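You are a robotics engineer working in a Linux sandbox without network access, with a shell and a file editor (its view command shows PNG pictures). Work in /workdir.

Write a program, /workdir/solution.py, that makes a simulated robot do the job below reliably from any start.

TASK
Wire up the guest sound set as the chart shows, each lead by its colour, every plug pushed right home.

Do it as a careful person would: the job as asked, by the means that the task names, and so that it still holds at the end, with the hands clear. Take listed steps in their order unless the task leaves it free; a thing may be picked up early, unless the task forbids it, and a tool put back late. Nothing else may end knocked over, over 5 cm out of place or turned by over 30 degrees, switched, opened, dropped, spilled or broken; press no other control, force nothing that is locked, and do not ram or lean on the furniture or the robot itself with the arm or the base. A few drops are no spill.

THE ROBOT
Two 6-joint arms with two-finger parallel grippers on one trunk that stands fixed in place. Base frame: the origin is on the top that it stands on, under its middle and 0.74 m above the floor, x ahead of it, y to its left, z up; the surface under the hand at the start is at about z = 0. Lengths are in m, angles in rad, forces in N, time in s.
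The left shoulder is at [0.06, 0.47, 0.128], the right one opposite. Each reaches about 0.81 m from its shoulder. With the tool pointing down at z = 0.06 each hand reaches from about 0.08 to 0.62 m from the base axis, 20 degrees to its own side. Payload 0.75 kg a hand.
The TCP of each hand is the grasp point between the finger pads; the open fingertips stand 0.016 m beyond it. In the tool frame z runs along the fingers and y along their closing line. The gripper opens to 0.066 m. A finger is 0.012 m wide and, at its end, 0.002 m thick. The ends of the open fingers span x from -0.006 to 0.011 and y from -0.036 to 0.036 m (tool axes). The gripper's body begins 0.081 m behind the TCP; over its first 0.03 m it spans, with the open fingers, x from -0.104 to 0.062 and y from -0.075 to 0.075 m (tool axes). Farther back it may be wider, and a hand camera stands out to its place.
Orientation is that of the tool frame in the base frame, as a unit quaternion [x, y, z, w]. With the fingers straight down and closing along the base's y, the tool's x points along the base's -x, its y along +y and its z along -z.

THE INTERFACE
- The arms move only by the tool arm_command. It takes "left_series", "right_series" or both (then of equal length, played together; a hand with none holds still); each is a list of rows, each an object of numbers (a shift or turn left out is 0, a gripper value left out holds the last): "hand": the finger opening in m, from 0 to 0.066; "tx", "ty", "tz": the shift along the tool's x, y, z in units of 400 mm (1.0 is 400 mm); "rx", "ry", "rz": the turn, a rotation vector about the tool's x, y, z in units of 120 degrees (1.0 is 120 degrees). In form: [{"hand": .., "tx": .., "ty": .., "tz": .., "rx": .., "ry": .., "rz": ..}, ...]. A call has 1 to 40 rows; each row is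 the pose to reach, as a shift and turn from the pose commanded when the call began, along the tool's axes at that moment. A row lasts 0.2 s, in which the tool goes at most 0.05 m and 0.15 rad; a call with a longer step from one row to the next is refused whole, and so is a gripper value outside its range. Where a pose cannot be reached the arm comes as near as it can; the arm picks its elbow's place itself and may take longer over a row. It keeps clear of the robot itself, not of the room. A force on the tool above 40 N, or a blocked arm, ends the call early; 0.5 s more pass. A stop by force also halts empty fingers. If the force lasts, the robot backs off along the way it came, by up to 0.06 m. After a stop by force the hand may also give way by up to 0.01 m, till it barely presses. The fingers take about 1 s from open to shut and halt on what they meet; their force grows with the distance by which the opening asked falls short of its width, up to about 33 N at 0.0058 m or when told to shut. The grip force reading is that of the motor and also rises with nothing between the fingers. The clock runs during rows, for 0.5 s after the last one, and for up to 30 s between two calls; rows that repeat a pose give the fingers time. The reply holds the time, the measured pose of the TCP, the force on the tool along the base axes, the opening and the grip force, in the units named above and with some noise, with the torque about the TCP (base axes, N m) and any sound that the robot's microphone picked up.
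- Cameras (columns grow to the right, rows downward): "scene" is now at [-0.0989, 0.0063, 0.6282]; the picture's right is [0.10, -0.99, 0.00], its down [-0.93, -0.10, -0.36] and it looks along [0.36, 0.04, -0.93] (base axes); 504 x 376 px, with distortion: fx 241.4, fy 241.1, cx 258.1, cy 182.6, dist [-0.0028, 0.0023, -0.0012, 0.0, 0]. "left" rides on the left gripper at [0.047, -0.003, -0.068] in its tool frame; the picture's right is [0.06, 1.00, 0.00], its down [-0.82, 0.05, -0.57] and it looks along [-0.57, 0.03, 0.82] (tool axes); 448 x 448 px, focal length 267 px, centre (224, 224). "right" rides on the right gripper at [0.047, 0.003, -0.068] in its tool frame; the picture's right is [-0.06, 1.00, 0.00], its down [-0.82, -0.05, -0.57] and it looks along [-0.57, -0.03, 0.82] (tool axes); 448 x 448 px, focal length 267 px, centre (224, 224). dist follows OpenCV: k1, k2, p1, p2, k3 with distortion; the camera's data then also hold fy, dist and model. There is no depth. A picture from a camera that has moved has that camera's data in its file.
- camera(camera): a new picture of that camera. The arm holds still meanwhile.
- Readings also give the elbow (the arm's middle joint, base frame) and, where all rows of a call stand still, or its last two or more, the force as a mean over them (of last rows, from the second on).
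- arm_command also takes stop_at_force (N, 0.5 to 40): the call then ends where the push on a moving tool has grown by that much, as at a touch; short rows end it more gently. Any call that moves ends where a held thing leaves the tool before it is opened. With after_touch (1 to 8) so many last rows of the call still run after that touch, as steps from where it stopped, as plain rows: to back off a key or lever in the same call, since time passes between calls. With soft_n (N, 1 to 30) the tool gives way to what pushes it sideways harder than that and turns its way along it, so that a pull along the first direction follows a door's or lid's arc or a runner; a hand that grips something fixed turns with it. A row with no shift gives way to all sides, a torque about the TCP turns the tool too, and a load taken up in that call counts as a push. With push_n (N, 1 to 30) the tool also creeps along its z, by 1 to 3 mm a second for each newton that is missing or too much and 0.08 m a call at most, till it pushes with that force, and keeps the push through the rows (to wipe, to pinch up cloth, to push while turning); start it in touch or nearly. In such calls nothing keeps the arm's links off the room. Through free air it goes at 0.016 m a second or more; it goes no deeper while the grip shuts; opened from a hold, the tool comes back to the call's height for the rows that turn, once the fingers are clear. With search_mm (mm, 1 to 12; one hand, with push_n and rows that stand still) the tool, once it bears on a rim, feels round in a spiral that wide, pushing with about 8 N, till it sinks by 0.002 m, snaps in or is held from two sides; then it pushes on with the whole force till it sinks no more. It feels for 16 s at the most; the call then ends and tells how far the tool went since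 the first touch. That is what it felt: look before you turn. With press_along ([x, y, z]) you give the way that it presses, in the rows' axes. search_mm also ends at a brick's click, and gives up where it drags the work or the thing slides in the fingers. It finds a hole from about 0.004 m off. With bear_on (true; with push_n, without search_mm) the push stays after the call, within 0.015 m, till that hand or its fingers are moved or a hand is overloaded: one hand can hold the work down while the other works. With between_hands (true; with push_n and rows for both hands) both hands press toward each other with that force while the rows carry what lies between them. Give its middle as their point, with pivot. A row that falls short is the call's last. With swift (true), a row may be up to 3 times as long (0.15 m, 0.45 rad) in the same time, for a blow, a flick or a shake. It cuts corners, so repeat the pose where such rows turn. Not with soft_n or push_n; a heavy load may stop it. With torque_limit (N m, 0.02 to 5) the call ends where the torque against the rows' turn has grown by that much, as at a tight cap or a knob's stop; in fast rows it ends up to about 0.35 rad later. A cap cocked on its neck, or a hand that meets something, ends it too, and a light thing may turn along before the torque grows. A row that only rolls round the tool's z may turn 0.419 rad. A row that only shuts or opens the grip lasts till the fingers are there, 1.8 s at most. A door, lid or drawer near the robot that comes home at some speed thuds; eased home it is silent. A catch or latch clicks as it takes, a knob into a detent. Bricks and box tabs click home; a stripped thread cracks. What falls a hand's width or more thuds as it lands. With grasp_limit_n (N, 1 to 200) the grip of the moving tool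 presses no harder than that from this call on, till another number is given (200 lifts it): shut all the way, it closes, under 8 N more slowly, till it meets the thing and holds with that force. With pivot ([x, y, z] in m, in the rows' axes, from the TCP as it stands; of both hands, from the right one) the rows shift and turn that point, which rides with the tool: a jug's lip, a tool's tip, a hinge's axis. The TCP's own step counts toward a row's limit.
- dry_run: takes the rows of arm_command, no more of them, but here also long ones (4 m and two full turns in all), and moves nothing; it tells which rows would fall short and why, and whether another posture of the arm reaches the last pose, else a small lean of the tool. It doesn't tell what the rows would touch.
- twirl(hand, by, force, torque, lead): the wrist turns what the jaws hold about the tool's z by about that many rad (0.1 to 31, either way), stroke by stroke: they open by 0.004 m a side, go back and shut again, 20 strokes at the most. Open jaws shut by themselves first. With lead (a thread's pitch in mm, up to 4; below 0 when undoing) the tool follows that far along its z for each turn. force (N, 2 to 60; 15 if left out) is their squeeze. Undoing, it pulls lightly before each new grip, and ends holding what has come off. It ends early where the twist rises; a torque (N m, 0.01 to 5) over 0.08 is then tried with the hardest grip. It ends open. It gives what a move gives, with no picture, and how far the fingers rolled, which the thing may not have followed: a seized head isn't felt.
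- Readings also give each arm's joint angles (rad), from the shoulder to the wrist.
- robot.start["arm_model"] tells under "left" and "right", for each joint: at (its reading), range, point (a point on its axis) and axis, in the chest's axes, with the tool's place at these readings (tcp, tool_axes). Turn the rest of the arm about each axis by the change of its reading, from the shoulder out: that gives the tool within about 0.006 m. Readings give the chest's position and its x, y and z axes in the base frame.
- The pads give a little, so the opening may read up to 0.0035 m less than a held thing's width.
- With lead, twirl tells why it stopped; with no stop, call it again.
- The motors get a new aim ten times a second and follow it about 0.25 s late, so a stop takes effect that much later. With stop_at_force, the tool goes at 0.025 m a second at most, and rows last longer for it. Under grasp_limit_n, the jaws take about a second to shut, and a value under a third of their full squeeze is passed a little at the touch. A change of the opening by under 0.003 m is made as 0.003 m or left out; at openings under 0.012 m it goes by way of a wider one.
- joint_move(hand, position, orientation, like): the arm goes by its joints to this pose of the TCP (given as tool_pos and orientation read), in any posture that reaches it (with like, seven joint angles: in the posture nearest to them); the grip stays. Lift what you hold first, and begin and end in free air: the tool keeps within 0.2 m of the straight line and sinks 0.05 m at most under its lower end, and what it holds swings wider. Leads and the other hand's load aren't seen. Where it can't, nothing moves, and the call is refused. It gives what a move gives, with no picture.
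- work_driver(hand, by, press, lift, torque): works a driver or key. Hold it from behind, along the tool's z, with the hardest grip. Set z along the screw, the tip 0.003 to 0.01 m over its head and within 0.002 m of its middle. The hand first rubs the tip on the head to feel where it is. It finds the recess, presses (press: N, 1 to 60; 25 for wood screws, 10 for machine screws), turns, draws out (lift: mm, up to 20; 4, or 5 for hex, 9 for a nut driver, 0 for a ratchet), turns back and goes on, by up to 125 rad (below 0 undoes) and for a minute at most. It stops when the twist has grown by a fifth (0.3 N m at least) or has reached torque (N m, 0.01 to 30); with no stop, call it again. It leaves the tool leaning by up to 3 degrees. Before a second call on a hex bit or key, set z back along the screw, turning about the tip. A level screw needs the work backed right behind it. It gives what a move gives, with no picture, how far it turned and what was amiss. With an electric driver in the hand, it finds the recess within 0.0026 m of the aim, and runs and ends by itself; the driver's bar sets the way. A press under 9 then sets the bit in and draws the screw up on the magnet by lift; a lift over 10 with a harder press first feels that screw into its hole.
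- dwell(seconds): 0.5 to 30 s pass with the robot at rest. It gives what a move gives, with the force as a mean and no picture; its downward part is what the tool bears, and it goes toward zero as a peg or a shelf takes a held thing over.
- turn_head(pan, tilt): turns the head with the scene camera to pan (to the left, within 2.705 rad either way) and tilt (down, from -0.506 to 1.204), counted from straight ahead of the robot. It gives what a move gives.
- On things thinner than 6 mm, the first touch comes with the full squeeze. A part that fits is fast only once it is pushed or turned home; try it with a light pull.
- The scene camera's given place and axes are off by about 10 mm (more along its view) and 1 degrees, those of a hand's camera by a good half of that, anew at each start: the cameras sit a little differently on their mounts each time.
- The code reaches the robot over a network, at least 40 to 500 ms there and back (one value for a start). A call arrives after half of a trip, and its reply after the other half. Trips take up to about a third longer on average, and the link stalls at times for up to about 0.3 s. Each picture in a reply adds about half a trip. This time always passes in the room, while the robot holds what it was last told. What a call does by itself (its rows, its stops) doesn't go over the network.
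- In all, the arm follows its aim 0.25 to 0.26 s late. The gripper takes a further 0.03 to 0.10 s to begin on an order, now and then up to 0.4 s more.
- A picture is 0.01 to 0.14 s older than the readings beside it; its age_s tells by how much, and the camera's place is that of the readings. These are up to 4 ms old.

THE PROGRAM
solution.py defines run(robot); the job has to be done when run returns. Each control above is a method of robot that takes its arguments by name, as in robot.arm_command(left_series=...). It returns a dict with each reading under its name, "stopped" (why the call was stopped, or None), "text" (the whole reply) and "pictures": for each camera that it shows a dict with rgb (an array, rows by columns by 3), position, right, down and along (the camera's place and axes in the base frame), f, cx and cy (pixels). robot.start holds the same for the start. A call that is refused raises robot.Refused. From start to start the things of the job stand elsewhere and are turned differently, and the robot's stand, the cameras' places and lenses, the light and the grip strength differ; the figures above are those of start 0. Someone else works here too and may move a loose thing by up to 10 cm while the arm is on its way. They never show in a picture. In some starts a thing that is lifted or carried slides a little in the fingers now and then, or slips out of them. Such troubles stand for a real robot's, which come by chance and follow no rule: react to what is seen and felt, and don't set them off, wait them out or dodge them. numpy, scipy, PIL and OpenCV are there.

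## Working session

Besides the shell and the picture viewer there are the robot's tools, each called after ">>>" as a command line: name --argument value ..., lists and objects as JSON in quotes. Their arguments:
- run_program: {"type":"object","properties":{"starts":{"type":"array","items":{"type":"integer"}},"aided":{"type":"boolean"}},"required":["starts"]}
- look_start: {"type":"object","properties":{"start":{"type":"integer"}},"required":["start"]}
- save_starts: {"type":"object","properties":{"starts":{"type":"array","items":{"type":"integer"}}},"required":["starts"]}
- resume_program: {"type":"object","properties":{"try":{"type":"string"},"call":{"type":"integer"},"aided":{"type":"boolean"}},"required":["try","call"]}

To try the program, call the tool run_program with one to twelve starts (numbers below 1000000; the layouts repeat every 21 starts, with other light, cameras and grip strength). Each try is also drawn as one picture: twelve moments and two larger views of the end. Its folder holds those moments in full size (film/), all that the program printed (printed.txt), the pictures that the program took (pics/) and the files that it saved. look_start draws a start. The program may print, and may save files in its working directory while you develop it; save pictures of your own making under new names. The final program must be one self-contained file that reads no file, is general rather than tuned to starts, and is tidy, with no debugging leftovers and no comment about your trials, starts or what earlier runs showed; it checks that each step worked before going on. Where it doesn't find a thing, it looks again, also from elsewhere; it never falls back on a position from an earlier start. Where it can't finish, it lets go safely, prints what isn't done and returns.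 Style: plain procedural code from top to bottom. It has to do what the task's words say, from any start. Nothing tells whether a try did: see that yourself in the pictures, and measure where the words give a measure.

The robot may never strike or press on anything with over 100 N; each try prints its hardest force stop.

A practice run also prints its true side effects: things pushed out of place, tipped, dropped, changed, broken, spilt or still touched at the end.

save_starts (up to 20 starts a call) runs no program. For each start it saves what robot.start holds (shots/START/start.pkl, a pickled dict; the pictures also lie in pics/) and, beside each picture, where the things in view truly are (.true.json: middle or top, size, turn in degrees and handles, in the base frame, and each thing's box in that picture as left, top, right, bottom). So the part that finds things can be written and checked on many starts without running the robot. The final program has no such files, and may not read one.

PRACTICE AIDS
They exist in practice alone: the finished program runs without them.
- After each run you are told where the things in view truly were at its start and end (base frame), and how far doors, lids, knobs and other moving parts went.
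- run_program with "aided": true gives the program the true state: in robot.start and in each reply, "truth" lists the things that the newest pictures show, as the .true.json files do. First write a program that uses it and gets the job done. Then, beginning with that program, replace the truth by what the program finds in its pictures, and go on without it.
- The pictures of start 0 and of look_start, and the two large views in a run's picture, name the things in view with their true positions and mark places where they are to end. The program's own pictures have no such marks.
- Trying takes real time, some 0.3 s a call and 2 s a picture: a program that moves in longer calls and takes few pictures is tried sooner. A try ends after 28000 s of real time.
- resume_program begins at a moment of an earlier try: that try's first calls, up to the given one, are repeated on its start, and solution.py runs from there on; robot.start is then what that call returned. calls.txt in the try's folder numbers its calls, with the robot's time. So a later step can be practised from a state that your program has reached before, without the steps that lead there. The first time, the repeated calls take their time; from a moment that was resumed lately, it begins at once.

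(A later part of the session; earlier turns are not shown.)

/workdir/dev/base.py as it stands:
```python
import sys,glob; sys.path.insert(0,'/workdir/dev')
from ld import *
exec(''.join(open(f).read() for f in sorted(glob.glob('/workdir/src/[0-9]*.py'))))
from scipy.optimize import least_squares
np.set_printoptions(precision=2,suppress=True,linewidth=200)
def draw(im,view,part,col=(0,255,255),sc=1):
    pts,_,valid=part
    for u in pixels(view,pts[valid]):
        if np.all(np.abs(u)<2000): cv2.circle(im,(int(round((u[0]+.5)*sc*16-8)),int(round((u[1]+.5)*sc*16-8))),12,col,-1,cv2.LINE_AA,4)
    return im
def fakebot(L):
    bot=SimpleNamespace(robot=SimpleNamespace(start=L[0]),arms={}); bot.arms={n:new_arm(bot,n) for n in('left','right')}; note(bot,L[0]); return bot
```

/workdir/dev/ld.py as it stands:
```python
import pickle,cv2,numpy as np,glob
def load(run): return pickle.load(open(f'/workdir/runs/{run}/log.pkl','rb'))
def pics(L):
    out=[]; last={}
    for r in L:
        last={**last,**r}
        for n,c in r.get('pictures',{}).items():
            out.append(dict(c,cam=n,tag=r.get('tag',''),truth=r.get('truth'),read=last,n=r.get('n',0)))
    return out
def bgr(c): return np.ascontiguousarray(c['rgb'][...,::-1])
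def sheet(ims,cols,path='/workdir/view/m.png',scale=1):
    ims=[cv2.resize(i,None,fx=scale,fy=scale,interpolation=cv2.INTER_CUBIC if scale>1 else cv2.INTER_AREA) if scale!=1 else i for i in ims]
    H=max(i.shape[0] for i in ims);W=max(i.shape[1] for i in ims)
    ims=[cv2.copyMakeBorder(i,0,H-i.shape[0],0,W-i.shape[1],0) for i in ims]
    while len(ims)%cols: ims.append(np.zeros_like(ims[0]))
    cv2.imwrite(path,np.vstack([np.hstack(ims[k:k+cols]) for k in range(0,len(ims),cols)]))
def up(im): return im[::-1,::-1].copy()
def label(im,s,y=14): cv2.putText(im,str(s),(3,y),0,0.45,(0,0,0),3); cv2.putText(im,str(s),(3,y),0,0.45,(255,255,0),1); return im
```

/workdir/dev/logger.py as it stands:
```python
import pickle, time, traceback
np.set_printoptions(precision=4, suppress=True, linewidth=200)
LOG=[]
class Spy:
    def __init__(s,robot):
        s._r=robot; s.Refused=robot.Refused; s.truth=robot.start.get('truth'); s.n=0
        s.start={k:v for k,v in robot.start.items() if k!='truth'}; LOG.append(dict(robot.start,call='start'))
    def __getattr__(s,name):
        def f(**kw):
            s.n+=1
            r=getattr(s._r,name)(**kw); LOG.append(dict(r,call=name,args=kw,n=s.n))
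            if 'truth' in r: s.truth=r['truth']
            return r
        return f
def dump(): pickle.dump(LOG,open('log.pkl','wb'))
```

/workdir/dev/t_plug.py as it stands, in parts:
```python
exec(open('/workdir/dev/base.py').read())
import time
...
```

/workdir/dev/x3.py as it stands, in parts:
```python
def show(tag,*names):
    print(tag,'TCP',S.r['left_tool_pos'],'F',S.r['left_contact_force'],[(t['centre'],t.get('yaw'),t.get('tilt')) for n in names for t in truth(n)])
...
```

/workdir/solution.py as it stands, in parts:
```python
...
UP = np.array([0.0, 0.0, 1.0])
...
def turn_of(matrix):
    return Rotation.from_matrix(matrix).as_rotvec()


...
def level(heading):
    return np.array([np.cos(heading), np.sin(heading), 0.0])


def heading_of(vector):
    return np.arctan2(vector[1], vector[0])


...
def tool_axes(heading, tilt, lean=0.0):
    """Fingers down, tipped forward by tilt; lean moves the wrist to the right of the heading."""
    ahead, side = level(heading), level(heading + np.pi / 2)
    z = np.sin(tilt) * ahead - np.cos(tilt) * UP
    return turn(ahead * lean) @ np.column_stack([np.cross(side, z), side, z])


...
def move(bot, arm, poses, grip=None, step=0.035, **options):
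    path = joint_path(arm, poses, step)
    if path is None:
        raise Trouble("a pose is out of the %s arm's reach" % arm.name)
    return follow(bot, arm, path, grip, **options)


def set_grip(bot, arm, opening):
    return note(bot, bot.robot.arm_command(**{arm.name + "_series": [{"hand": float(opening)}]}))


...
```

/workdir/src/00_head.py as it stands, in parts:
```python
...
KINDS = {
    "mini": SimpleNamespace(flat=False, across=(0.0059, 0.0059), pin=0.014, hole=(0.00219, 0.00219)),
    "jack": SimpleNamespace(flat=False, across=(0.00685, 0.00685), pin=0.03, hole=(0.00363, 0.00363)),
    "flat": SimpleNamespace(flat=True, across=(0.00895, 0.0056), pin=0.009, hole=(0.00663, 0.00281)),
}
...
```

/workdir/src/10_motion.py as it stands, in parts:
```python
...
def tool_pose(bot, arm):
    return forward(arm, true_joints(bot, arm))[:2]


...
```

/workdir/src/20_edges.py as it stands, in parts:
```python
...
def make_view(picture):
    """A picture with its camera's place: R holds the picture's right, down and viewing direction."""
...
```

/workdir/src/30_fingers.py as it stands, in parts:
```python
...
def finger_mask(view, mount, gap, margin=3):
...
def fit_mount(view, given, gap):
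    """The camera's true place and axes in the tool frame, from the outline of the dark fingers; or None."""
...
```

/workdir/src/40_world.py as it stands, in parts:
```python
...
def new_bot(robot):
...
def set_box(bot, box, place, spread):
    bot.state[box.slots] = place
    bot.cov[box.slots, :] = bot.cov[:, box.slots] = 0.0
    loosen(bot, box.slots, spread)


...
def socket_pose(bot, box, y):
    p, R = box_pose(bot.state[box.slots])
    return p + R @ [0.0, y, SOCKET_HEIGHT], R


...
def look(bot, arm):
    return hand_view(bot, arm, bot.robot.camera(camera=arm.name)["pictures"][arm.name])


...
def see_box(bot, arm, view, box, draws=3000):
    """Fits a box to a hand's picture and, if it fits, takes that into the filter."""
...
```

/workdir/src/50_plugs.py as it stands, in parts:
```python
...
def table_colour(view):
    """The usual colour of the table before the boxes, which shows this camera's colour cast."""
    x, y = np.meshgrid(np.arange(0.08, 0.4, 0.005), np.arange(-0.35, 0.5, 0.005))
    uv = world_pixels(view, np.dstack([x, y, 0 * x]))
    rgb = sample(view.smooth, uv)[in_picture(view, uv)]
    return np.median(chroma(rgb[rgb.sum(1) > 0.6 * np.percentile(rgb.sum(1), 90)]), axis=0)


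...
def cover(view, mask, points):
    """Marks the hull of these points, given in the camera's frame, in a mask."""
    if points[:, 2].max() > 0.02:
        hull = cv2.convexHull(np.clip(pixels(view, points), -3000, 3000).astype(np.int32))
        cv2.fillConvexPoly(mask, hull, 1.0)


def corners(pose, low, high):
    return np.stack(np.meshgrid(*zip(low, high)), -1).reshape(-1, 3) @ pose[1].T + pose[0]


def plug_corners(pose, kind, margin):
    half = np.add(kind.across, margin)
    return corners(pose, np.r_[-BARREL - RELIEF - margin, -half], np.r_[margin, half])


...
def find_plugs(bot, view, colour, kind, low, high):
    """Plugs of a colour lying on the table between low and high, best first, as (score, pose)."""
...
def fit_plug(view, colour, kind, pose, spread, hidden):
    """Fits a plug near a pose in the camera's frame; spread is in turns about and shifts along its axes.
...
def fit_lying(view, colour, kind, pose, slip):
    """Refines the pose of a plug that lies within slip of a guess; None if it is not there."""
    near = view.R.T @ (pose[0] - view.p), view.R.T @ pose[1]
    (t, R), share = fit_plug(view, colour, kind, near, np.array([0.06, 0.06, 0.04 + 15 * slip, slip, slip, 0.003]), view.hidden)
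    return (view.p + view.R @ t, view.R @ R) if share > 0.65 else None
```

View /workdir/view/m.png

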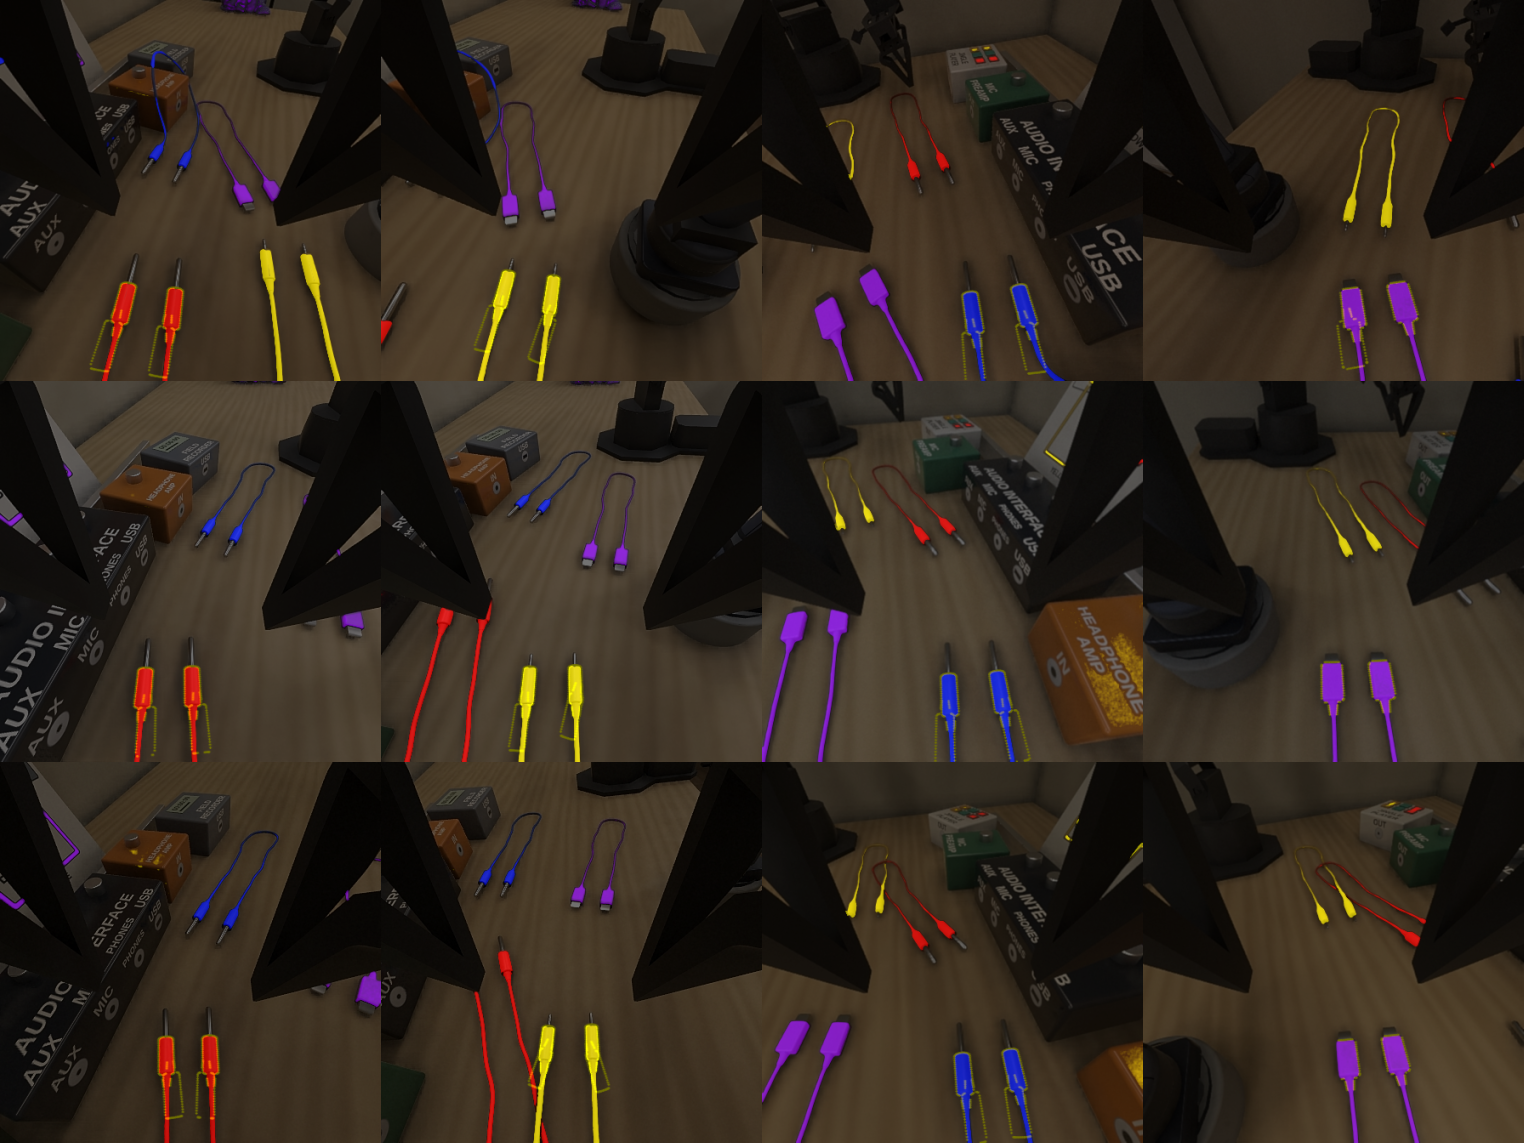

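```bash
cd /workdir && cat > dev/x6.py <<'E'
TILT=np.radians(15)
def tool_for(pose,held):
    R=pose[1]@held[1].T; return pose[0]-R@held[0],R
def settle(bot,arm,pose,grip=None,via=(),tol=0.0012,tries=2):
    move(bot,arm,list(via)+[pose],grip)
    for _ in range(tries):
        if np.linalg.norm(tool_pose(bot,arm)[0]-pose[0])<tol: break
        move(bot,arm,[pose],grip)
def see_held(bot,arm,view,job,spread):
    m=arm.mount; near=(m[1].T@(arm.held[0]-m[0]),m[1].T@arm.held[1])
    (t,R),share=fit_plug(view,job.colour,job.kind,near,np.array(spread),finger_mask(view,m,arm.gap,1))
    arm.held=(m[0]+m[1]@t,m[1]@R)
    cover(view,view.hidden,plug_corners((t,R),job.kind,0.002))
    cover(view,view.hidden,corners((t,R),[0,-job.kind.hole[0],-job.kind.hole[1]],[job.kind.pin+.0005,*job.kind.hole]))
    return share
def miss(bot,arm,job):
    p,R=tool_pose(bot,arm); s,S=socket_pose(bot,job.box,job.y); a=R@arm.held[1]
    return S.T@(p+R@arm.held[0]+a[:,0]*job.kind.pin-s),turn_of(S.T@a)
def shot(tag,view):
    LOG[-1]['tag']=tag; LOG[-1]['view']={k:v for k,v in vars(view).items() if k in('report','plug_report','p','R')}
def true_of(robot,name): return [t for t in robot.truth if t['name']==name]
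def setup(robot):
    bot=new_bot(robot); bot.jobs=[]
    for a in bot.arms.values(): move(bot,a,[(np.array([0.30,0.42*a.side,0.26]),tool_axes(0,0))])
    robot.turn_head(pan=0.0,tilt=1.08); robot.camera(camera='scene'); LOG[-1]['tag']='scene'; bot.tr=robot.truth
    for n,b in bot.boxes.items():
        t=true_of(robot,n)[0]; H=np.radians(t['yaw']+90); set_box(bot,b,np.r_[(np.array(t['centre'])-.05*level(H))[:2],H],[.008,.008,.04])
    return bot
def calibrate(bot,arm,names):
    move(bot,arm,[(np.array([0.2,0.25*arm.side,0.16]),tool_axes(-0.3*arm.side,0))],0.034)
    pic=bot.robot.camera(camera=arm.name)['pictures'][arm.name]; v=make_view(pic)
    arm.mount=fit_mount(v,(arm.R.T@(v.p-arm.p),arm.R.T@v.R),arm.gap); arm.wood=table_colour(v)
    for n in names:
        b=bot.boxes[n]; s,S=socket_pose(bot,b,0.05*arm.side*(n=='audio interface'))
        move(bot,arm,[(s-.07*S[:,0]+.1*UP,tool_axes(heading_of(S[:,0]),.2))],.066)
        v=look(bot,arm); print(n,see_box(bot,arm,v,b,20000),v.report[:4]); shot('survey',v)
def pick(bot,arm,job,c,H):
    move(bot,arm,[(c+.13*UP+0.0*level(H),tool_axes(H,0.05))],.066)
    v=look(bot,arm); F=find_plugs(bot,v,job.colour,job.kind,c[:2]-.1,c[:2]+.1)
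    pose=min([p for s,p in F if s>1],key=lambda p:np.linalg.norm(p[0]-c)); pose=fit_lying(v,job.colour,job.kind,pose,.003); shot('high',v)
    gap=2*job.kind.across[0]+.016
    def grasp(pose):
        H=heading_of(pose[1][:,0]); R=tool_axes(H,TILT); c=pose[0]*[1,1,0]-.016*level(H)
        return c-R@[.006,0,.016]+UP*(.0013+.0010),R
    g=grasp(pose); settle(bot,arm,(g[0]+.025*UP,g[1]),gap,tries=0)
    v=look(bot,arm); pose=fit_lying(v,job.colour,job.kind,pose,.004); shot('low',v); print('plug z',pose[0][2],v.plug_report[:2])
    g=grasp(pose); g=(g[0]+UP*(pose[0][2]-job.kind.across[1])*.5,g[1]); settle(bot,arm,g,gap); print('grasp miss',(tool_pose(bot,arm)[0]-g[0])*1000,arm.force)
    p,R=tool_pose(bot,arm); arm.held=(R.T@(pose[0]-p)*[1,0,1],R.T@pose[1])
    set_grip(bot,arm,0); print('gap',arm.gap)
    move(bot,arm,[(p+.03*UP,R)])
    for k in range(2):
        v=look(bot,arm); sh=see_held(bot,arm,v,job,[.01,.1,.05,.003,.001,.003]); shot('held',v)
        print('held',arm.held[0]*1000,np.degrees(turn_of(tool_axes(0,TILT)@arm.held[1])),v.plug_report[:2],'sd',np.degrees(v.plug_report[3][:3]),v.plug_report[3][3:]*1000)
def measure(bot,arm,job,tag):
    v=look(bot,arm); sh=see_held(bot,arm,v,job,[.005,.02,.01,.001,.0005,.001]); ok=see_box(bot,arm,v,job.box); shot(tag,v); m=miss(bot,arm,job)
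    print(' ',tag,ok,v.report[:3],v.plug_report[:2],'tip',(m[0]*1000).round(1),np.degrees(m[1]).round(1),'held',(arm.held[0]*1000).round(1),'F',arm.force)
    return m
def aim(bot,arm,job,off):
    s,S=socket_pose(bot,job.box,job.y); return tool_for((s-(job.kind.pin+off)*S[:,0],S),arm.held)
def bring(bot,arm,job):
    g=aim(bot,arm,job,.035); p,R=tool_pose(bot,arm)
    move(bot,arm,[(p+.02*UP,R),(g[0]+.025*UP,g[1]),g]); measure(bot,arm,job,'35')
    move(bot,arm,[aim(bot,arm,job,.012)]); measure(bot,arm,job,'12')
    for k in range(5):
        move(bot,arm,[aim(bot,arm,job,.004-.0005*k)]); m=measure(bot,arm,job,'4')
        if np.hypot(*m[0][1:])<.0006: break
def run(robot):
    try: main(Spy(robot))
    finally: dump()
E
cat > dev/x6a.py <<'E'
def main(robot):
    bot=setup(robot); arm=bot.arms['left']; calibrate(bot,arm,['mic preamp','audio interface'])
    for i,(bn,y) in enumerate((('mic preamp',0),('audio interface',.03))):
        job=SimpleNamespace(colour='red',kind=KINDS['jack'],box=bot.boxes[bn],y=y,done=False); bot.jobs.append(job)
        t=sorted([t for t in bot.tr if t['name']=='red plug'],key=lambda t:-t['centre'][0])[i]
        pick(bot,arm,job,np.array(t['centre']),np.radians(t['yaw']+90)); bring(bot,arm,job)
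        for off in (-.003,-.01,-.017,-.024,-.03,-.033,-.036):
            r=move(bot,arm,[aim(bot,arm,job,off)],step=.003); print('push',off,r['stopped'],[l for l in r['text'].split('\n') if 'click' in l or 'sound' in l or 'hear' in l])
            measure(bot,arm,job,'in %d'%(-off*1000)); print('     ',[(t['centre'],t['yaw']) for t in true_of(robot,bn)],[(t['centre'],t['tilt']) for t in true_of(robot,'red plug')])
        set_grip(bot,arm,.034); p,R=tool_pose(bot,arm); move(bot,arm,[(p+.03*UP,R),(p+.08*UP-[.03,0,0],R)],.034); job.done=True
        v=look(bot,arm); see_box(bot,arm,v,job.box); shot('after',v)
E
cat > dev/mk.sh <<'E'
#!/bin/bash
cd /workdir; cat src/[0-9]*.py dev/logger.py "$@" > solution.py; python3 -m py_compile solution.py && rm -rf __pycache__
E
chmod +x dev/mk.sh; dev/mk.sh dev/x6.py dev/x6a.py
```

```text
(no output)
```

>>> run_program --starts '[0]' --aided true

```text
start 0: the program crashed; ended at 7 s after 4 calls; force stops 0; side effects: none; picture: runs/009_start0/film.png
truly, at the start (base frame, m): yellow lead middle [0.189, 0.186, 0.003]; yellow plug middle [0.116, 0.069, 0.006], turned 144.0 degrees; yellow plug middle [0.149, 0.044, 0.006], turned 144.0 degrees; red lead middle [0.261, 0.361, 0.003]; red plug middle [0.237, 0.211, 0.007], turned 179.0 degrees; red plug middle [0.279, 0.21, 0.007], turned 179.0 degrees; blue lead middle [0.237, -0.149, 0.003]; blue plug middle [0.227, 0.002, 0.007], turned -4.0 degrees; blue plug middle [0.269, -0.001, 0.007], turned -4.0 degrees; purple lead middle [0.085, -0.179, 0.003]; purple plug middle [0.132, -0.046, 0.006], turned -28.0 degrees; purple plug middle [0.169, -0.066, 0.006], turned -28.0 degrees; mic preamp middle [0.358, 0.292, 0.037], turned -83.0 degrees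; jingle player middle [0.366, 0.423, 0.032], turned -87.0 degrees; headphone amp middle [0.367, -0.092, 0.037], turned -85.0 degrees; audio interface middle [0.359, 0.101, 0.039], turned -92.0 degrees
truly, at the end (base frame, m): yellow lead middle [0.189, 0.186, 0.003]; yellow plug middle [0.116, 0.069, 0.006], turned 144.0 degrees; yellow plug middle [0.149, 0.044, 0.006], turned 144.0 degrees; red lead middle [0.261, 0.361, 0.003]; red plug middle [0.237, 0.211, 0.007], turned 179.0 degrees; red plug middle [0.279, 0.21, 0.007], turned 179.0 degrees; blue lead middle [0.237, -0.149, 0.003]; blue plug middle [0.227, 0.002, 0.007], turned -4.0 degrees; blue plug middle [0.269, -0.001, 0.007], turned -4.0 degrees; purple lead middle [0.085, -0.179, 0.003]; purple plug middle [0.132, -0.046, 0.006], turned -28.0 degrees; purple plug middle [0.169, -0.066, 0.006], turned -28.0 degrees; jingle player middle [0.366, 0.423, 0.032], turned -87.0 degrees; mic preamp middle [0.358, 0.292, 0.037], turned -83.0 degrees; field recorder middle [0.366, -0.235, 0.031], turned -98.0 degrees; audio interface middle [0.359, 0.101, 0.039], turned -92.0 degrees
Traceback (most recent call last):
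  File "solution.py", line 728, in run
    try: main(Spy(robot))
         ~~~~^^^^^^^^^^^^
  File "solution.py", line 731, in main
    bot=setup(robot); arm=bot.arms['left']; calibrate(bot,arm,['mic preamp','audio interface'])
  File "solution.py", line 687, in setup
    t=true_of(robot,n)[0]; H=np.radians(t['yaw']+90); set_box(bot,b,np.r_[(np.array(t['centre'])-.05*level(H))[:2],H],[.008,.008,.04])
      ~~~~~~~~~~~~~~~~^^^
IndexError: list index out of range
```

```bash
cd /workdir && sed -i "s/t=true_of(robot,n)\[0\]; H=/t=[t for r in LOG for t in r.get('truth') or [] if t['name']==n][0]; H=/" dev/x6.py && dev/mk.sh dev/x6.py dev/x6a.py
```

```text
(no output)
```

>>> run_program --starts '[0]' --aided true

```text
start 0: the program ran to its end; ended at 105 s after 90 calls; force stops 3, the hardest at 57 N; side effects: none; picture: runs/010_start0/film.png
truly, at the start (base frame, m): yellow lead middle [0.189, 0.186, 0.003]; yellow plug middle [0.116, 0.069, 0.006], turned 144.0 degrees; yellow plug middle [0.149, 0.044, 0.006], turned 144.0 degrees; red lead middle [0.261, 0.361, 0.003]; red plug middle [0.237, 0.211, 0.007], turned 179.0 degrees; red plug middle [0.279, 0.21, 0.007], turned 179.0 degrees; blue lead middle [0.237, -0.149, 0.003]; blue plug middle [0.227, 0.002, 0.007], turned -4.0 degrees; blue plug middle [0.269, -0.001, 0.007], turned -4.0 degrees; purple lead middle [0.085, -0.179, 0.003]; purple plug middle [0.132, -0.046, 0.006], turned -28.0 degrees; purple plug middle [0.169, -0.066, 0.006], turned -28.0 degrees; mic preamp middle [0.358, 0.292, 0.037], turned -83.0 degrees; jingle player middle [0.366, 0.423, 0.032], turned -87.0 degrees; headphone amp middle [0.367, -0.092, 0.037], turned -85.0 degrees; audio interface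 middle [0.359, 0.101, 0.039], turned -92.0 degrees
truly, at the end (base frame, m): yellow lead middle [0.216, 0.09, 0.007]; yellow plug middle [0.081, -0.018, 0.006], turned 122.0 degrees; yellow plug middle [0.17, 0.022, 0.006], turned 103.0 degrees; red lead middle [0.166, 0.203, 0.008]; red plug middle [0.311, 0.127, 0.03], turned -93.0 degrees; red plug middle [0.3, 0.2, 0.007], turned -126.0 degrees; blue lead middle [0.237, -0.149, 0.003]; blue plug middle [0.227, 0.002, 0.007], turned -4.0 degrees; blue plug middle [0.269, -0.001, 0.007], turned -4.0 degrees; purple lead middle [0.085, -0.179, 0.003]; purple plug middle [0.132, -0.046, 0.006], turned -28.0 degrees; purple plug middle [0.169, -0.066, 0.006], turned -28.0 degrees; audio interface middle [0.375, 0.093, 0.039], turned -93.0 degrees; mic preamp middle [0.376, 0.294, 0.037], turned -83.0 degrees; wiring chart middle [0.544, 0.109, 0.139], turned -91.0 degrees; headphone amp middle [0.367, -0.092, 0.037], turned -85.0 degrees
4  2.3]
  12 True ((7, 13), (15, 15), (10, 10)) (40, 40) tip [-10.5   0.7  -0.8] [0.2 0.  0.4] held [-10.5  -0.2  14.5] F [-1.4  1.  -2.3]
  4 True ((8, 13), (17, 17), (6, 6)) (40, 40) tip [-4.2 -1.6 -0.2] [-0.1 -0.3 -0.3] held [-10.5  -0.2  14.4] F [-3.4  4.6  0.8]
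  4 True ((9, 13), (17, 17), (0, 0)) (40, 40) tip [-2.8 -1.2  2.4] [-0.3 -0.5 -0.2] held [-10.5  -0.2  14.3] F [-0.2 -3.3 -2.1]
  4 True ((7, 12), (15, 15), (6, 6)) (40, 40) tip [-3.2  1.2 -0.1] [0.1 0.1 0.2] held [-10.5  -0.2  14.4] F [-1.7  2.9  1. ]
  4 True ((6, 12), (15, 15), (4, 4)) (40, 40) tip [-1.9  0.8  0. ] [ 0.2  0.  -0.3] held [-10.5  -0.1  14.4] F [-3.9  5.1 -0.6]
  4 True ((6, 12), (15, 15), (3, 3)) (40, 40) tip [-2.6  0.1 -0.1] [-0.1  0.1  0.2] held [-10.6  -0.2  14.4] F [-1.   4.3  0.8]
push -0.003 None []
  in 3 True ((8, 12), (15, 15), (0, 0)) (39, 39) tip [2.5 0.2 0.4] [-0.2  0.   0.3] held [-10.6  -0.1  14.4] F [-3.7  4.3  1.2]
      [([0.359, 0.101, 0.039], -92.0)] [([0.277, 0.134, 0.03], 88), ([0.29, 0.198, 0.007], 90)]
push -0.01 None []
  in 10 True ((7, 11), (11, 11), (0, 0)) (39, 39) tip [ 8.9 -0.1  1. ] [ 0.2 -0.1  0.2] held [-10.5  -0.   14.3] F [-4.2  5.5  1. ]
      [([0.359, 0.101, 0.039], -92.0)] [([0.284, 0.133, 0.031], 88), ([0.29, 0.198, 0.007], 90)]
push -0.017 None []
  in 17 False ((8, 12), (9, 9), (0, 0)) (40, 40) tip [12.  -0.   1.1] [ 0.1 -1.4  0.1] held [-10.6   0.1  13.3] F [-7.4  5.9  2.8]
      [([0.359, 0.101, 0.039], -92.0)] [([0.286, 0.133, 0.03], 90), ([0.29, 0.198, 0.007], 90)]
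push -0.024 None []
  in 24 True ((7, 11), (11, 11), (0, 0)) (43, 43) tip [12.   0.1  0.3] [ 0.6 -2.4  0.5] held [-10.4   0.4  11.4] F [-15.8  11.4   6. ]
      [([0.359, 0.101, 0.039], -92.0)] [([0.287, 0.133, 0.029], 93), ([0.29, 0.198, 0.007], 90)]
push -0.03 None []
  in 30 False ((7, 13), (1, 5), (0, 0)) (42, 44) tip [24.7 -1.7  0.1] [ 0.3 -1.2 -0.2] held [-9.3  0.5 10.4] F [-19.4  11.4   5. ]
      [([0.364, 0.098, 0.039], -93.0)] [([0.3, 0.131, 0.03], 91), ([0.293, 0.199, 0.007], 90)]
push -0.033 None []
  in 33 False ((8, 20), (0, 0), (0, 0)) (41, 42) tip [31.6 -2.8  0.8] [-0.1 -1.4 -1. ] held [-9.   0.3 10. ] F [-17.4   9.1   2.8]
      [([0.369, 0.096, 0.039], -94.0)] [([0.306, 0.13, 0.03], 91), ([0.297, 0.2, 0.007], 90)]
push -0.036 None []
  in 36 False ((3, 25), (0, 0), (0, 0)) (41, 42) tip [34.3 -3.3  0.5] [ 0.1 -0.6 -1.2] held [-8.8  0.2  9.7] F [-19.2   9.    2.3]
      [([0.372, 0.096, 0.039], -94.0)] [([0.309, 0.13, 0.03], 90), ([0.3, 0.2, 0.007], 90)]
```

```bash
cd /workdir && head -45 runs/010_start0/printed.txt; cat > dev/show.py <<'E'
# usage: show.py run cols scale [crop x0 y0 x1 y1 (upright)] -- indices/tags
exec(open('/workdir/dev/base.py').read())
run,cols,sc=sys.argv[1],int(sys.argv[2]),float(sys.argv[3]); rest=sys.argv[4:]; crop=None
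if rest and rest[0]=='crop': crop=list(map(int,rest[1:5])); rest=rest[5:]
L=[r for r in load(run) if r.get('pictures') and r['call']=='camera']
if not rest: print([(r['n'],r.get('tag','')) for r in L]); sys.exit()
want=[]
for a in rest:
    if '-' in a and a.replace('-','').isdigit(): lo,hi=map(int,a.split('-')); want+=[r for r in L if lo<=r['n']<=hi]
    elif a.isdigit(): want+=[r for r in L if r['n']==int(a)]
    else: want+=[r for r in L if r.get('tag','').startswith(a)]
ims=[]
for r in want:
    (cam,c),=r['pictures'].items(); v=make_view(c); im=cv2.resize(np.clip(255*(bgr(c)/255)**.8,0,255).astype('u1'),None,fx=sc,fy=sc,interpolation=cv2.INTER_CUBIC if sc>1 else cv2.INTER_AREA)
    V=r.get('view',{})
    if 'report' in V:
        for p,col in zip(V['report'][4],[(0,255,255),(0,0,255),(0,255,0)]): draw(im,v,p,col,sc)
    if 'plug_report' in V: draw(im,v,V['plug_report'][4][0],(255,255,0),sc)
    if cam!='scene':
        im=up(im)
        if crop: im=im[int(crop[1]*sc):int(crop[3]*sc),int(crop[0]*sc):int(crop[2]*sc)].copy()
    ims.append(label(im,'%d %s'%(r['n'],r.get('tag',''))))
sheet(ims,cols)
E
python3 dev/show.py 010_start0 4 1
```

```text
mic preamp True ((69, 74), (28, 28), (12, 12), 1.2236143722979764)
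audio interface True ((64, 75), (56, 56), (24, 24), 0.9047736446975866)
plug z 0.0071994725052301894 (65, 65)
grasp miss [-2.2844 -6.0857 17.006 ] [-4.1  3.1  4.2]
gap 0.0
held [10.4576 -0.6945 30.1066] [-1.8372  1.129   0.7957] (16, 56) sd [0.5726 3.2871 0.4349] [0.7456 0.1273 2.8744]
held [17.3154 -0.8176 30.2314] [-1.7802 -8.8428  0.6993] (20, 45) sd [0.5728 2.8116 0.4133] [1.4049 0.1    2.591 ]
  35 False ((4, 6), (0, 8), (0, 0)) (0, 45) tip [-35.6  -0.2   1.4] [-0.  -0.2  0.1] held [17.3 -0.8 30.2] F [ 0.5 -0.8  1.9]
  12 False ((3, 5), (0, 3), (0, 0)) (0, 45) tip [-11.5   0.3  -0.3] [0.  0.1 0.1] held [17.3 -0.8 30.2] F [-3.7  2.4 -0.5]
  4 False ((4, 5), (0, 1), (0, 0)) (6, 44) tip [-6.  -0.4 -1.6] [ 0.  -0.  -0.1] held [18.2 -0.9 30.4] F [-3.9  1.9 -0.4]
  4 False ((5, 7), (0, 0), (0, 0)) (7, 42) tip [-5.3  0.1 -0.7] [ 0.  -0.2 -0.3] held [19.8 -1.  30.6] F [-2.2  1.3 -1. ]
  4 False ((7, 10), (0, 0), (0, 0)) (6, 40) tip [-4.8  0.3  0. ] [-0.2 -0.   0.3] held [21.9 -1.1 31. ] F [-3.5  2.3 -1.1]
push -0.003 None []
  in 3 False ((15, 25), (0, 0), (0, 0)) (0, 40) tip [ 2.9 -0.6  0.4] [ 0.  -0.1 -0.2] held [21.9 -1.1 31. ] F [-4.1  2.1 -0.8]
      [([0.358, 0.292, 0.037], -83.0)] [([0.237, 0.211, 0.007], 90), ([0.279, 0.21, 0.007], 90)]
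push -0.01 None []
  in 10 False ((21, 28), (0, 0), (0, 0)) (0, 40) tip [ 5.5 -0.8 -0.2] [ 0.2  0.7 -0. ] held [21.9 -1.1 31. ] F [-10.4   3.7   4.3]
      [([0.358, 0.292, 0.037], -83.0)] [([0.237, 0.211, 0.007], 90), ([0.279, 0.21, 0.007], 90)]
push -0.017 None []
  in 17 False ((17, 28), (0, 0), (0, 0)) (0, 40) tip [13.8 -1.9  0.7] [ 0.   0.  -0.3] held [21.9 -0.9 30.8] F [-5.6 -0.3 -0.1]
      [([0.365, 0.292, 0.037], -82.0)] [([0.237, 0.211, 0.007], 90), ([0.279, 0.21, 0.007], 90)]
push -0.024 None []
  in 24 False ((9, 34), (0, 11), (0, 7)) (1, 39) tip [22.2 -2.8  1.2] [-0.3 -0.1 -0.5] held [21.9 -0.9 30.8] F [-15.4   1.4   9.6]
      [([0.374, 0.293, 0.037], -82.0)] [([0.237, 0.211, 0.007], 90), ([0.279, 0.21, 0.007], 90)]
push -0.03 None []
  in 30 False ((9, 33), (0, 18), (0, 12)) (0, 40) tip [23.4 -2.3  1.4] [ 0.2  0.8 -0.5] held [21.9 -0.9 30.8] F [-21.4   2.6  13.2]
      [([0.375, 0.293, 0.037], -82.0)] [([0.237, 0.211, 0.007], 90), ([0.279, 0.21, 0.007], 90)]
push -0.033 None []
  in 33 False ((9, 35), (0, 11), (0, 8)) (0, 40) tip [23.7 -2.6  1. ] [ 0.2  1.  -0.7] held [21.9 -1.  30.8] F [-34.    6.6  20.7]
      [([0.375, 0.293, 0.037], -82.0)] [([0.237, 0.211, 0.007], 90), ([0.279, 0.21, 0.007], 90)]
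push -0.036 stopped in row 2 (left hand): the force on the tool passed its limit at 42 N (the readings are from after the stop); the commanded pose is now the measured one []
  in 36 False ((9, 35), (0, 12), (0, 8)) (0, 40) tip [23.3 -3.1  1. ] [ 0.2  1.  -0.7] held [21.9 -1.  30.8] F [ 0.1 -0.8  0. ]
      [([0.376, 0.294, 0.037], -83.0)] [([0.237, 0.211, 0.007], 90), ([0.279, 0.21, 0.007], 90)]
plug z 0.009915480343072963 (65, 65)
grasp miss [0.4069 0.835  1.0349] [-5.2 13.  19.7]
gap 0.0126
held [-10.7375  -0.0442  14.8696] [-0.8141 -2.0514 -0.4051] (39, 39) sd [0.5721 0.9117 0.1794] [0.1964 0.0628 0.2942]
held [-10.73    -0.064   14.8258] [-0.8302 -2.3482 -0.4703] (39, 39) sd [0.572  0.9065 0.1806] [0.1846 0.0623 0.2943]
  35 True ((11, 18), (28, 28), (12, 12)) (40, 40) tip [-26.4  -3.4  -7.8] [-0.2 -0.2  0.2] held [-10.5  -0.2  14.6] F [-0.2 -0.4  2.3]
  12 True ((7, 13), (15, 15), (10, 10)) (40, 40) tip [-10.5   0.7  -0.8] [0.2 0.  0.4] held [-10.5  -0.2  14.5] F [-1.4  1.  -2.3]
  4 True ((8, 13), (17, 17), (6, 6)) (40, 40) tip [-4.2 -1.6 -0.2] [-0.1 -0.3 -0.3] held [-10.5  -0.2  14.4] F [-3.4  4.6  0.8]
  4 True ((9, 13), (17, 17), (0, 0)) (40, 40) tip [-2.8 -1.2  2.4] [-0.3 -0.5 -0.2] held [-10.5  -0.2  14.3] F [-0.2 -3.3 -2.1]
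  4 True ((7, 12), (15, 15), (6, 6)) (40, 40) tip [-3.2  1.2 -0.1] [0.1 0.1 0.2] held [-10.5  -0.2  14.4] F [-1.7  2.9  1. ]
  4 True ((6, 12), (15, 15), (4, 4)) (40, 40) tip [-1.9  0.8  0. ] [ 0.2  0.  -0.3] held [-10.5  -0.1  14.4] F [-3.9  5.1 -0.6]
  4 True ((6, 12), (15, 15), (3, 3)) (40, 40) tip [-2.6  0.1 -0.1] [-0.1  0.1  0.2] held [-10.6  -0.2  14.4] F [-1.   4.3  0.8]
[(4, 'scene'), (6, ''), (8, 'survey'), (10, 'survey'), (12, 'high'), (14, 'low'), (20, 'held'), (21, 'held'), (23, '35'), (25, '12'), (27, '4'), (29, '4'), (31, '4'), (33, 'in 3'), (35, 'in 10'), (37, 'in 17'), (39, 'in 24'), (41, 'in 30'), (43, 'in 33'), (45, 'in 36'), (48, 'after'), (50, 'high'), (52, 'low'), (58, 'held'), (59, 'held'), (61, '35'), (63, '12'), (65, '4'), (67, '4'), (69, '4'), (71, '4'), (73, '4'), (75, 'in 3'), (77, 'in 10'), (79, 'in 17'), (81, 'in 24'), (83, 'in 30'), (85, 'in 33'), (87, 'in 36'), (90, 'after')]
```

```bash
cd /workdir && python3 dev/show.py 010_start0 4 1 14 20 52 58 61 73 83 90; python3 - <<'E'
import sys; sys.path.insert(0,'/workdir/dev')
from ld import *
for r in load('010_start0'):
    if r['call']=='arm_command' and (12<r['n']<20 or 50<r['n']<58): print(r['n'],len(r['args']['left_series']),r['left_tool_pos'],r['left_contact_force'],r['left_finger_gap'],r['stopped'])
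E
```

```text
13 4 [0.2808, 0.2206, 0.0463] [-1.9, 0.6, 3.8] 0.0298 None
15 2 [0.2787, 0.2182, 0.0398] [-0.4, 1.2, 0.3] 0.027 stopped in row 2 (left hand): the force on the tool passed its limit at 47 N (the readings are from after the stop); the commanded pose is now the measured one
16 2 [0.2801, 0.217, 0.0376] [-17.3, 12.7, 31.9] 0.027 None
17 2 [0.2786, 0.2174, 0.0378] [-4.1, 3.1, 4.2] 0.0294 stopped in row 2 (left hand): the force on the tool passed its limit at 57 N (the readings are from after the stop); the commanded pose is now the measured one
18 1 [0.28, 0.2165, 0.0379] [-0.9, -1.3, 0.8] 0.0 None
19 2 [0.2799, 0.2149, 0.0699] [-0.1, 0.8, -3.9] 0.0 None
51 4 [0.238, 0.2227, 0.0433] [-0.3, -1.7, 3.1] 0.0299 None
53 2 [0.2387, 0.2258, 0.0206] [-1.6, 1.8, 9.1] 0.0303 None
54 2 [0.2388, 0.2253, 0.0198] [-5.5, 11.0, 16.5] 0.0306 None
55 2 [0.2389, 0.2253, 0.0197] [-5.2, 13.0, 19.7] 0.0306 None
56 1 [0.2349, 0.2214, 0.0199] [-8.2, 10.1, 17.9] 0.0126 None
57 2 [0.2417, 0.2272, 0.0471] [-0.3, -0.7, -3.8] 0.0126 None
```

View /workdir/view/m.png

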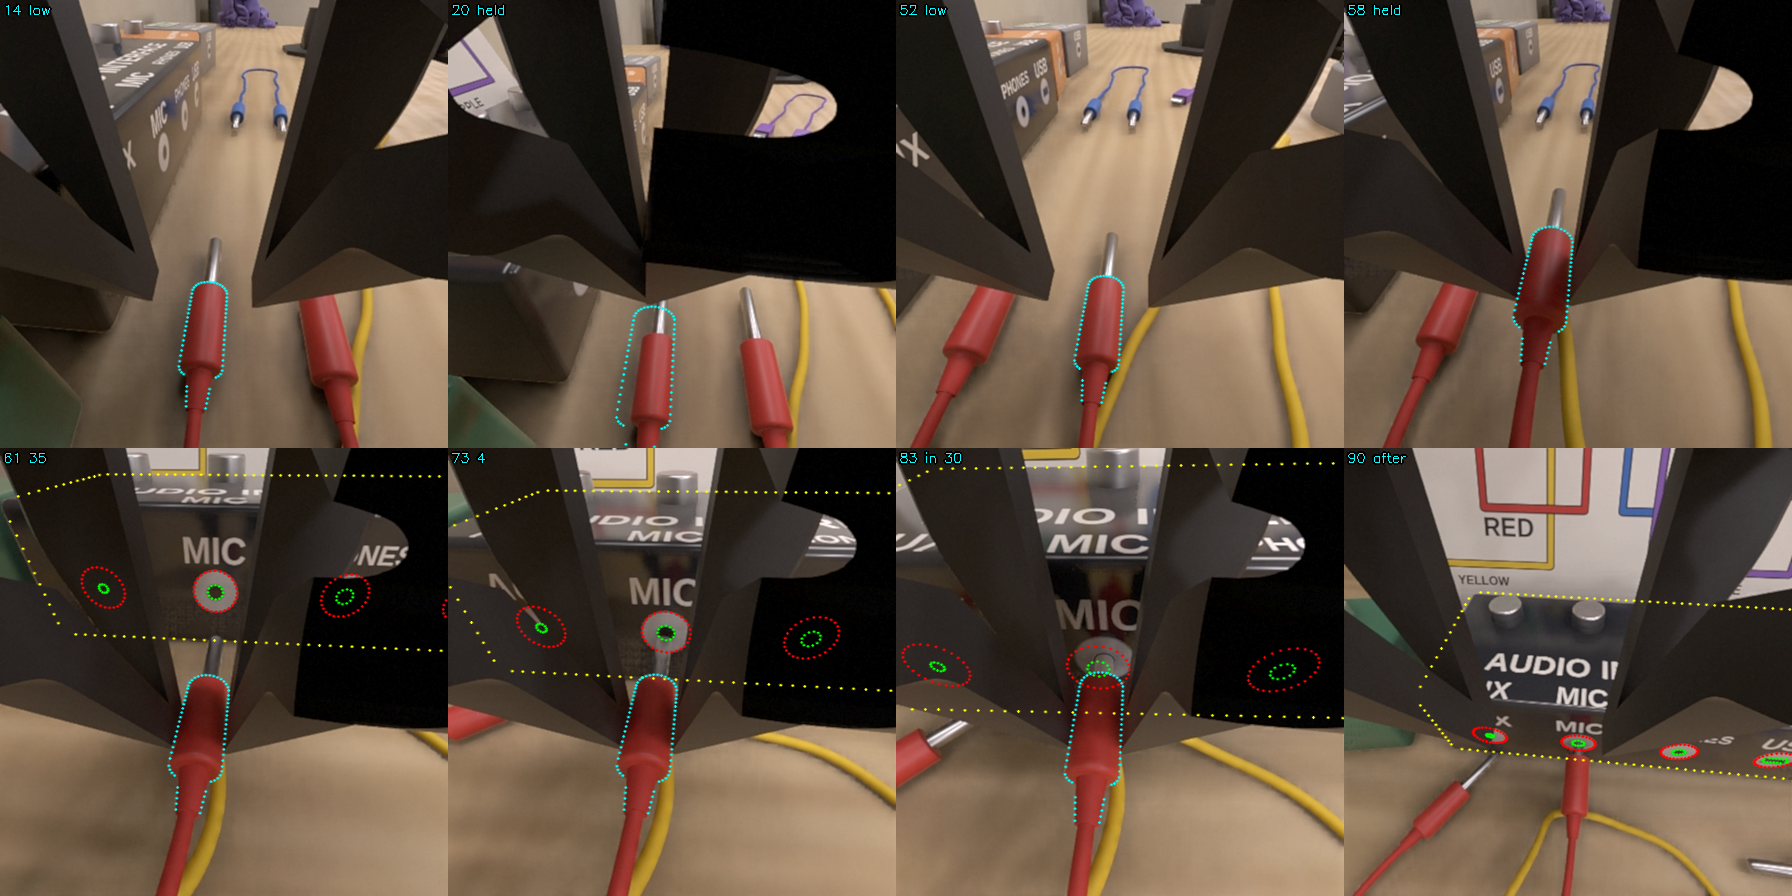

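```bash
cd /workdir && cat > solution.py <<'E'
import numpy as np
def run(robot):
    a=[-np.cos(np.radians(13)),0,np.sin(np.radians(13))]
    def rep(tag,r):
        t=robot.camera(camera='left')['truth']
        print(tag,r['time'],r['left_tool_pos'],r['left_contact_force'],r['stopped'],[l for l in r['text'].split('\n') if not l.startswith(('left_','right_','chest','head','time'))])
        print('   ',[(x['centre'],x['yaw']) for x in t if x['name']=='audio interface'],[(x['centre'],x['yaw'],x['tilt']) for x in t if x['name']=='red plug'][:1])
    for f,n in ((5,8),(8,8),(12,8),(16,8),(20,8),(25,8),(30,8),(30,8)):
        rep(f,robot.arm_command(left_series=[{}]*n,push_n=f,press_along=a))
E
```

```text
(no output)
```

>>> resume_program --try "010_start0" --call 75 --aided true

```text
start 0: the program ran to its end; ended at 109 s after 16 calls; force stops 4, the hardest at 57 N; side effects: guest red lead a is still touched; picture: runs/011_start0/film.png
truly, at the start (base frame, m): yellow lead middle [0.189, 0.186, 0.003]; yellow plug middle [0.116, 0.069, 0.006], turned 144.0 degrees; yellow plug middle [0.149, 0.044, 0.006], turned 144.0 degrees; red lead middle [0.261, 0.361, 0.003]; red plug middle [0.237, 0.211, 0.007], turned 179.0 degrees; red plug middle [0.279, 0.21, 0.007], turned 179.0 degrees; blue lead middle [0.237, -0.149, 0.003]; blue plug middle [0.227, 0.002, 0.007], turned -4.0 degrees; blue plug middle [0.269, -0.001, 0.007], turned -4.0 degrees; purple lead middle [0.085, -0.179, 0.003]; purple plug middle [0.132, -0.046, 0.006], turned -28.0 degrees; purple plug middle [0.169, -0.066, 0.006], turned -28.0 degrees; mic preamp middle [0.358, 0.292, 0.037], turned -83.0 degrees; jingle player middle [0.366, 0.423, 0.032], turned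 -87.0 degrees; headphone amp middle [0.367, -0.092, 0.037], turned -85.0 degrees; audio interface middle [0.359, 0.101, 0.039], turned -92.0 degrees
truly, at the end (base frame, m): yellow lead middle [0.208, 0.087, 0.007]; yellow plug middle [0.075, -0.022, 0.006], turned 122.0 degrees; yellow plug middle [0.165, 0.022, 0.006], turned 99.0 degrees; red lead middle [0.168, 0.194, 0.008]; red plug middle [0.315, 0.119, 0.03], turned -91.0 degrees; red plug middle [0.302, 0.201, 0.007], turned -124.0 degrees; blue lead middle [0.237, -0.149, 0.003]; blue plug middle [0.227, 0.002, 0.007], turned -4.0 degrees; blue plug middle [0.269, -0.001, 0.007], turned -4.0 degrees; purple lead middle [0.085, -0.179, 0.003]; purple plug middle [0.132, -0.046, 0.006], turned -28.0 degrees; purple plug middle [0.169, -0.066, 0.006], turned -28.0 degrees; audio interface middle [0.381, 0.089, 0.039], turned -90.0 degrees; mic preamp middle [0.376, 0.294, 0.037], turned -83.0 degrees; headphone amp middle [0.367, -0.092, 0.037], turned -85.0 degrees; wiring chart middle [0.544, 0.109, 0.139], turned -91.0 degrees
5 90.2 [0.2736, 0.1379, 0.0406] [-6.5, 6.5, 3.0] None ["left joints allow a turn about the tool's z of: [4.189, -1.92]", 'stops so far: 3, the hardest at 57 N']
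    [([0.359, 0.101, 0.039], -92.0)] [([0.284, 0.133, 0.03], -91.0, 89)]
8 92.9 [0.2755, 0.1373, 0.0392] [-10.8, 9.5, 3.3] None ["left joints allow a turn about the tool's z of: [4.189, -1.92]", 'stops so far: 3, the hardest at 57 N']
    [([0.359, 0.101, 0.039], -92.0)] [([0.286, 0.133, 0.029], -91.0, 91)]
12 95.6 [0.2758, 0.137, 0.0378] [-12.8, 11.3, 4.9] None ["left joints allow a turn about the tool's z of: [4.189, -1.92]", 'stops so far: 3, the hardest at 57 N']
    [([0.359, 0.101, 0.039], -92.0)] [([0.286, 0.133, 0.029], -91.0, 93)]
16 98.2 [0.2761, 0.1367, 0.0373] [-19.5, 14.7, 8.7] None ["left joints allow a turn about the tool's z of: [4.014, -1.92]", 'stops so far: 3, the hardest at 57 N']
    [([0.359, 0.101, 0.039], -92.0)] [([0.286, 0.133, 0.028], -91.0, 94)]
20 100.9 [0.2834, 0.1346, 0.0366] [-19.7, 13.0, 7.5] None ["left joints allow a turn about the tool's z of: [4.014, -1.92]", 'stops so far: 3, the hardest at 57 N']
    [([0.364, 0.098, 0.039], -92.0)] [([0.292, 0.13, 0.028], -92.0, 93)]
25 103.6 [0.2983, 0.1302, 0.0345] [-23.7, 15.0, 9.5] None ["left joints allow a turn about the tool's z of: [4.014, -1.92]", 'stops so far: 3, the hardest at 57 N']
    [([0.375, 0.093, 0.039], -93.0)] [([0.303, 0.126, 0.028], -92.0, 93)]
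30 106.2 [0.315, 0.1232, 0.0314] [-32.6, 16.5, 8.3] None ["left joints allow a turn about the tool's z of: [4.014, -2.094]", 'stops so far: 3, the hardest at 57 N']
    [([0.381, 0.089, 0.039], -90.0)] [([0.315, 0.119, 0.03], -91.0, 90)]
30 108.2 [0.3149, 0.1235, 0.0316] [-0.2, 1.2, -0.6] stopped in row 4 (left hand): the force on the tool passed its limit at 40 N (the readings are from after the stop); the commanded pose is now the measured one ["left joints allow a turn about the tool's z of: [4.014, -1.92]", 'stops so far: 4, the hardest at 57 N', 'stopped in row 4 (left hand): the force on the tool passed its limit at 40 N (the readings are from after the stop); the commanded pose is now the measured one']
    [([0.381, 0.089, 0.039], -90.0)] [([0.315, 0.119, 0.03], -91.0, 90)]
```

```bash
cd /workdir && ls runs/011_start0 runs/011_start0/pics runs/011_start0/film | head -70; python3 - <<'E'
import sys; sys.path.insert(0,'/workdir/dev')
from ld import *
F=sorted(glob.glob('runs/011_start0/pics/*left.png'))[-8:]
ims=[label(cv2.resize(up(cv2.imread(f))[120:340,150:310],None,fx=2.7,fy=2.7,interpolation=cv2.INTER_CUBIC),f[-14:]) for f in F[1::2]]
c=[r for r in load('010_start0') if r.get('tag')=='after'][-1]['pictures']['left']
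ims.append(cv2.resize(up(bgr(c))[240:400,180:300],None,fx=3.6,fy=3.6,interpolation=cv2.INTER_CUBIC))
sheet(ims,5,scale=.9)
E
```

```text
runs/011_start0:
calls.txt
film
film.png
pics
printed.txt
solution.py

runs/011_start0/film:
00_0s.png
01_11s.png
02_18s.png
03_32s.png
04_43s.png
05_50s.png
06_62s.png
07_68s.png
08_80s.png
09_93s.png
10_98s.png
11_109s.png

runs/011_start0/pics:
090_left.json
090_left.png
092_left.json
092_left.png
095_left.json
095_left.png
097_left.json
097_left.png
100_left.json
100_left.png
102_left.json
102_left.png
105_left.json
105_left.png
107_left.json
107_left.png
109_left.json
109_left.png
```

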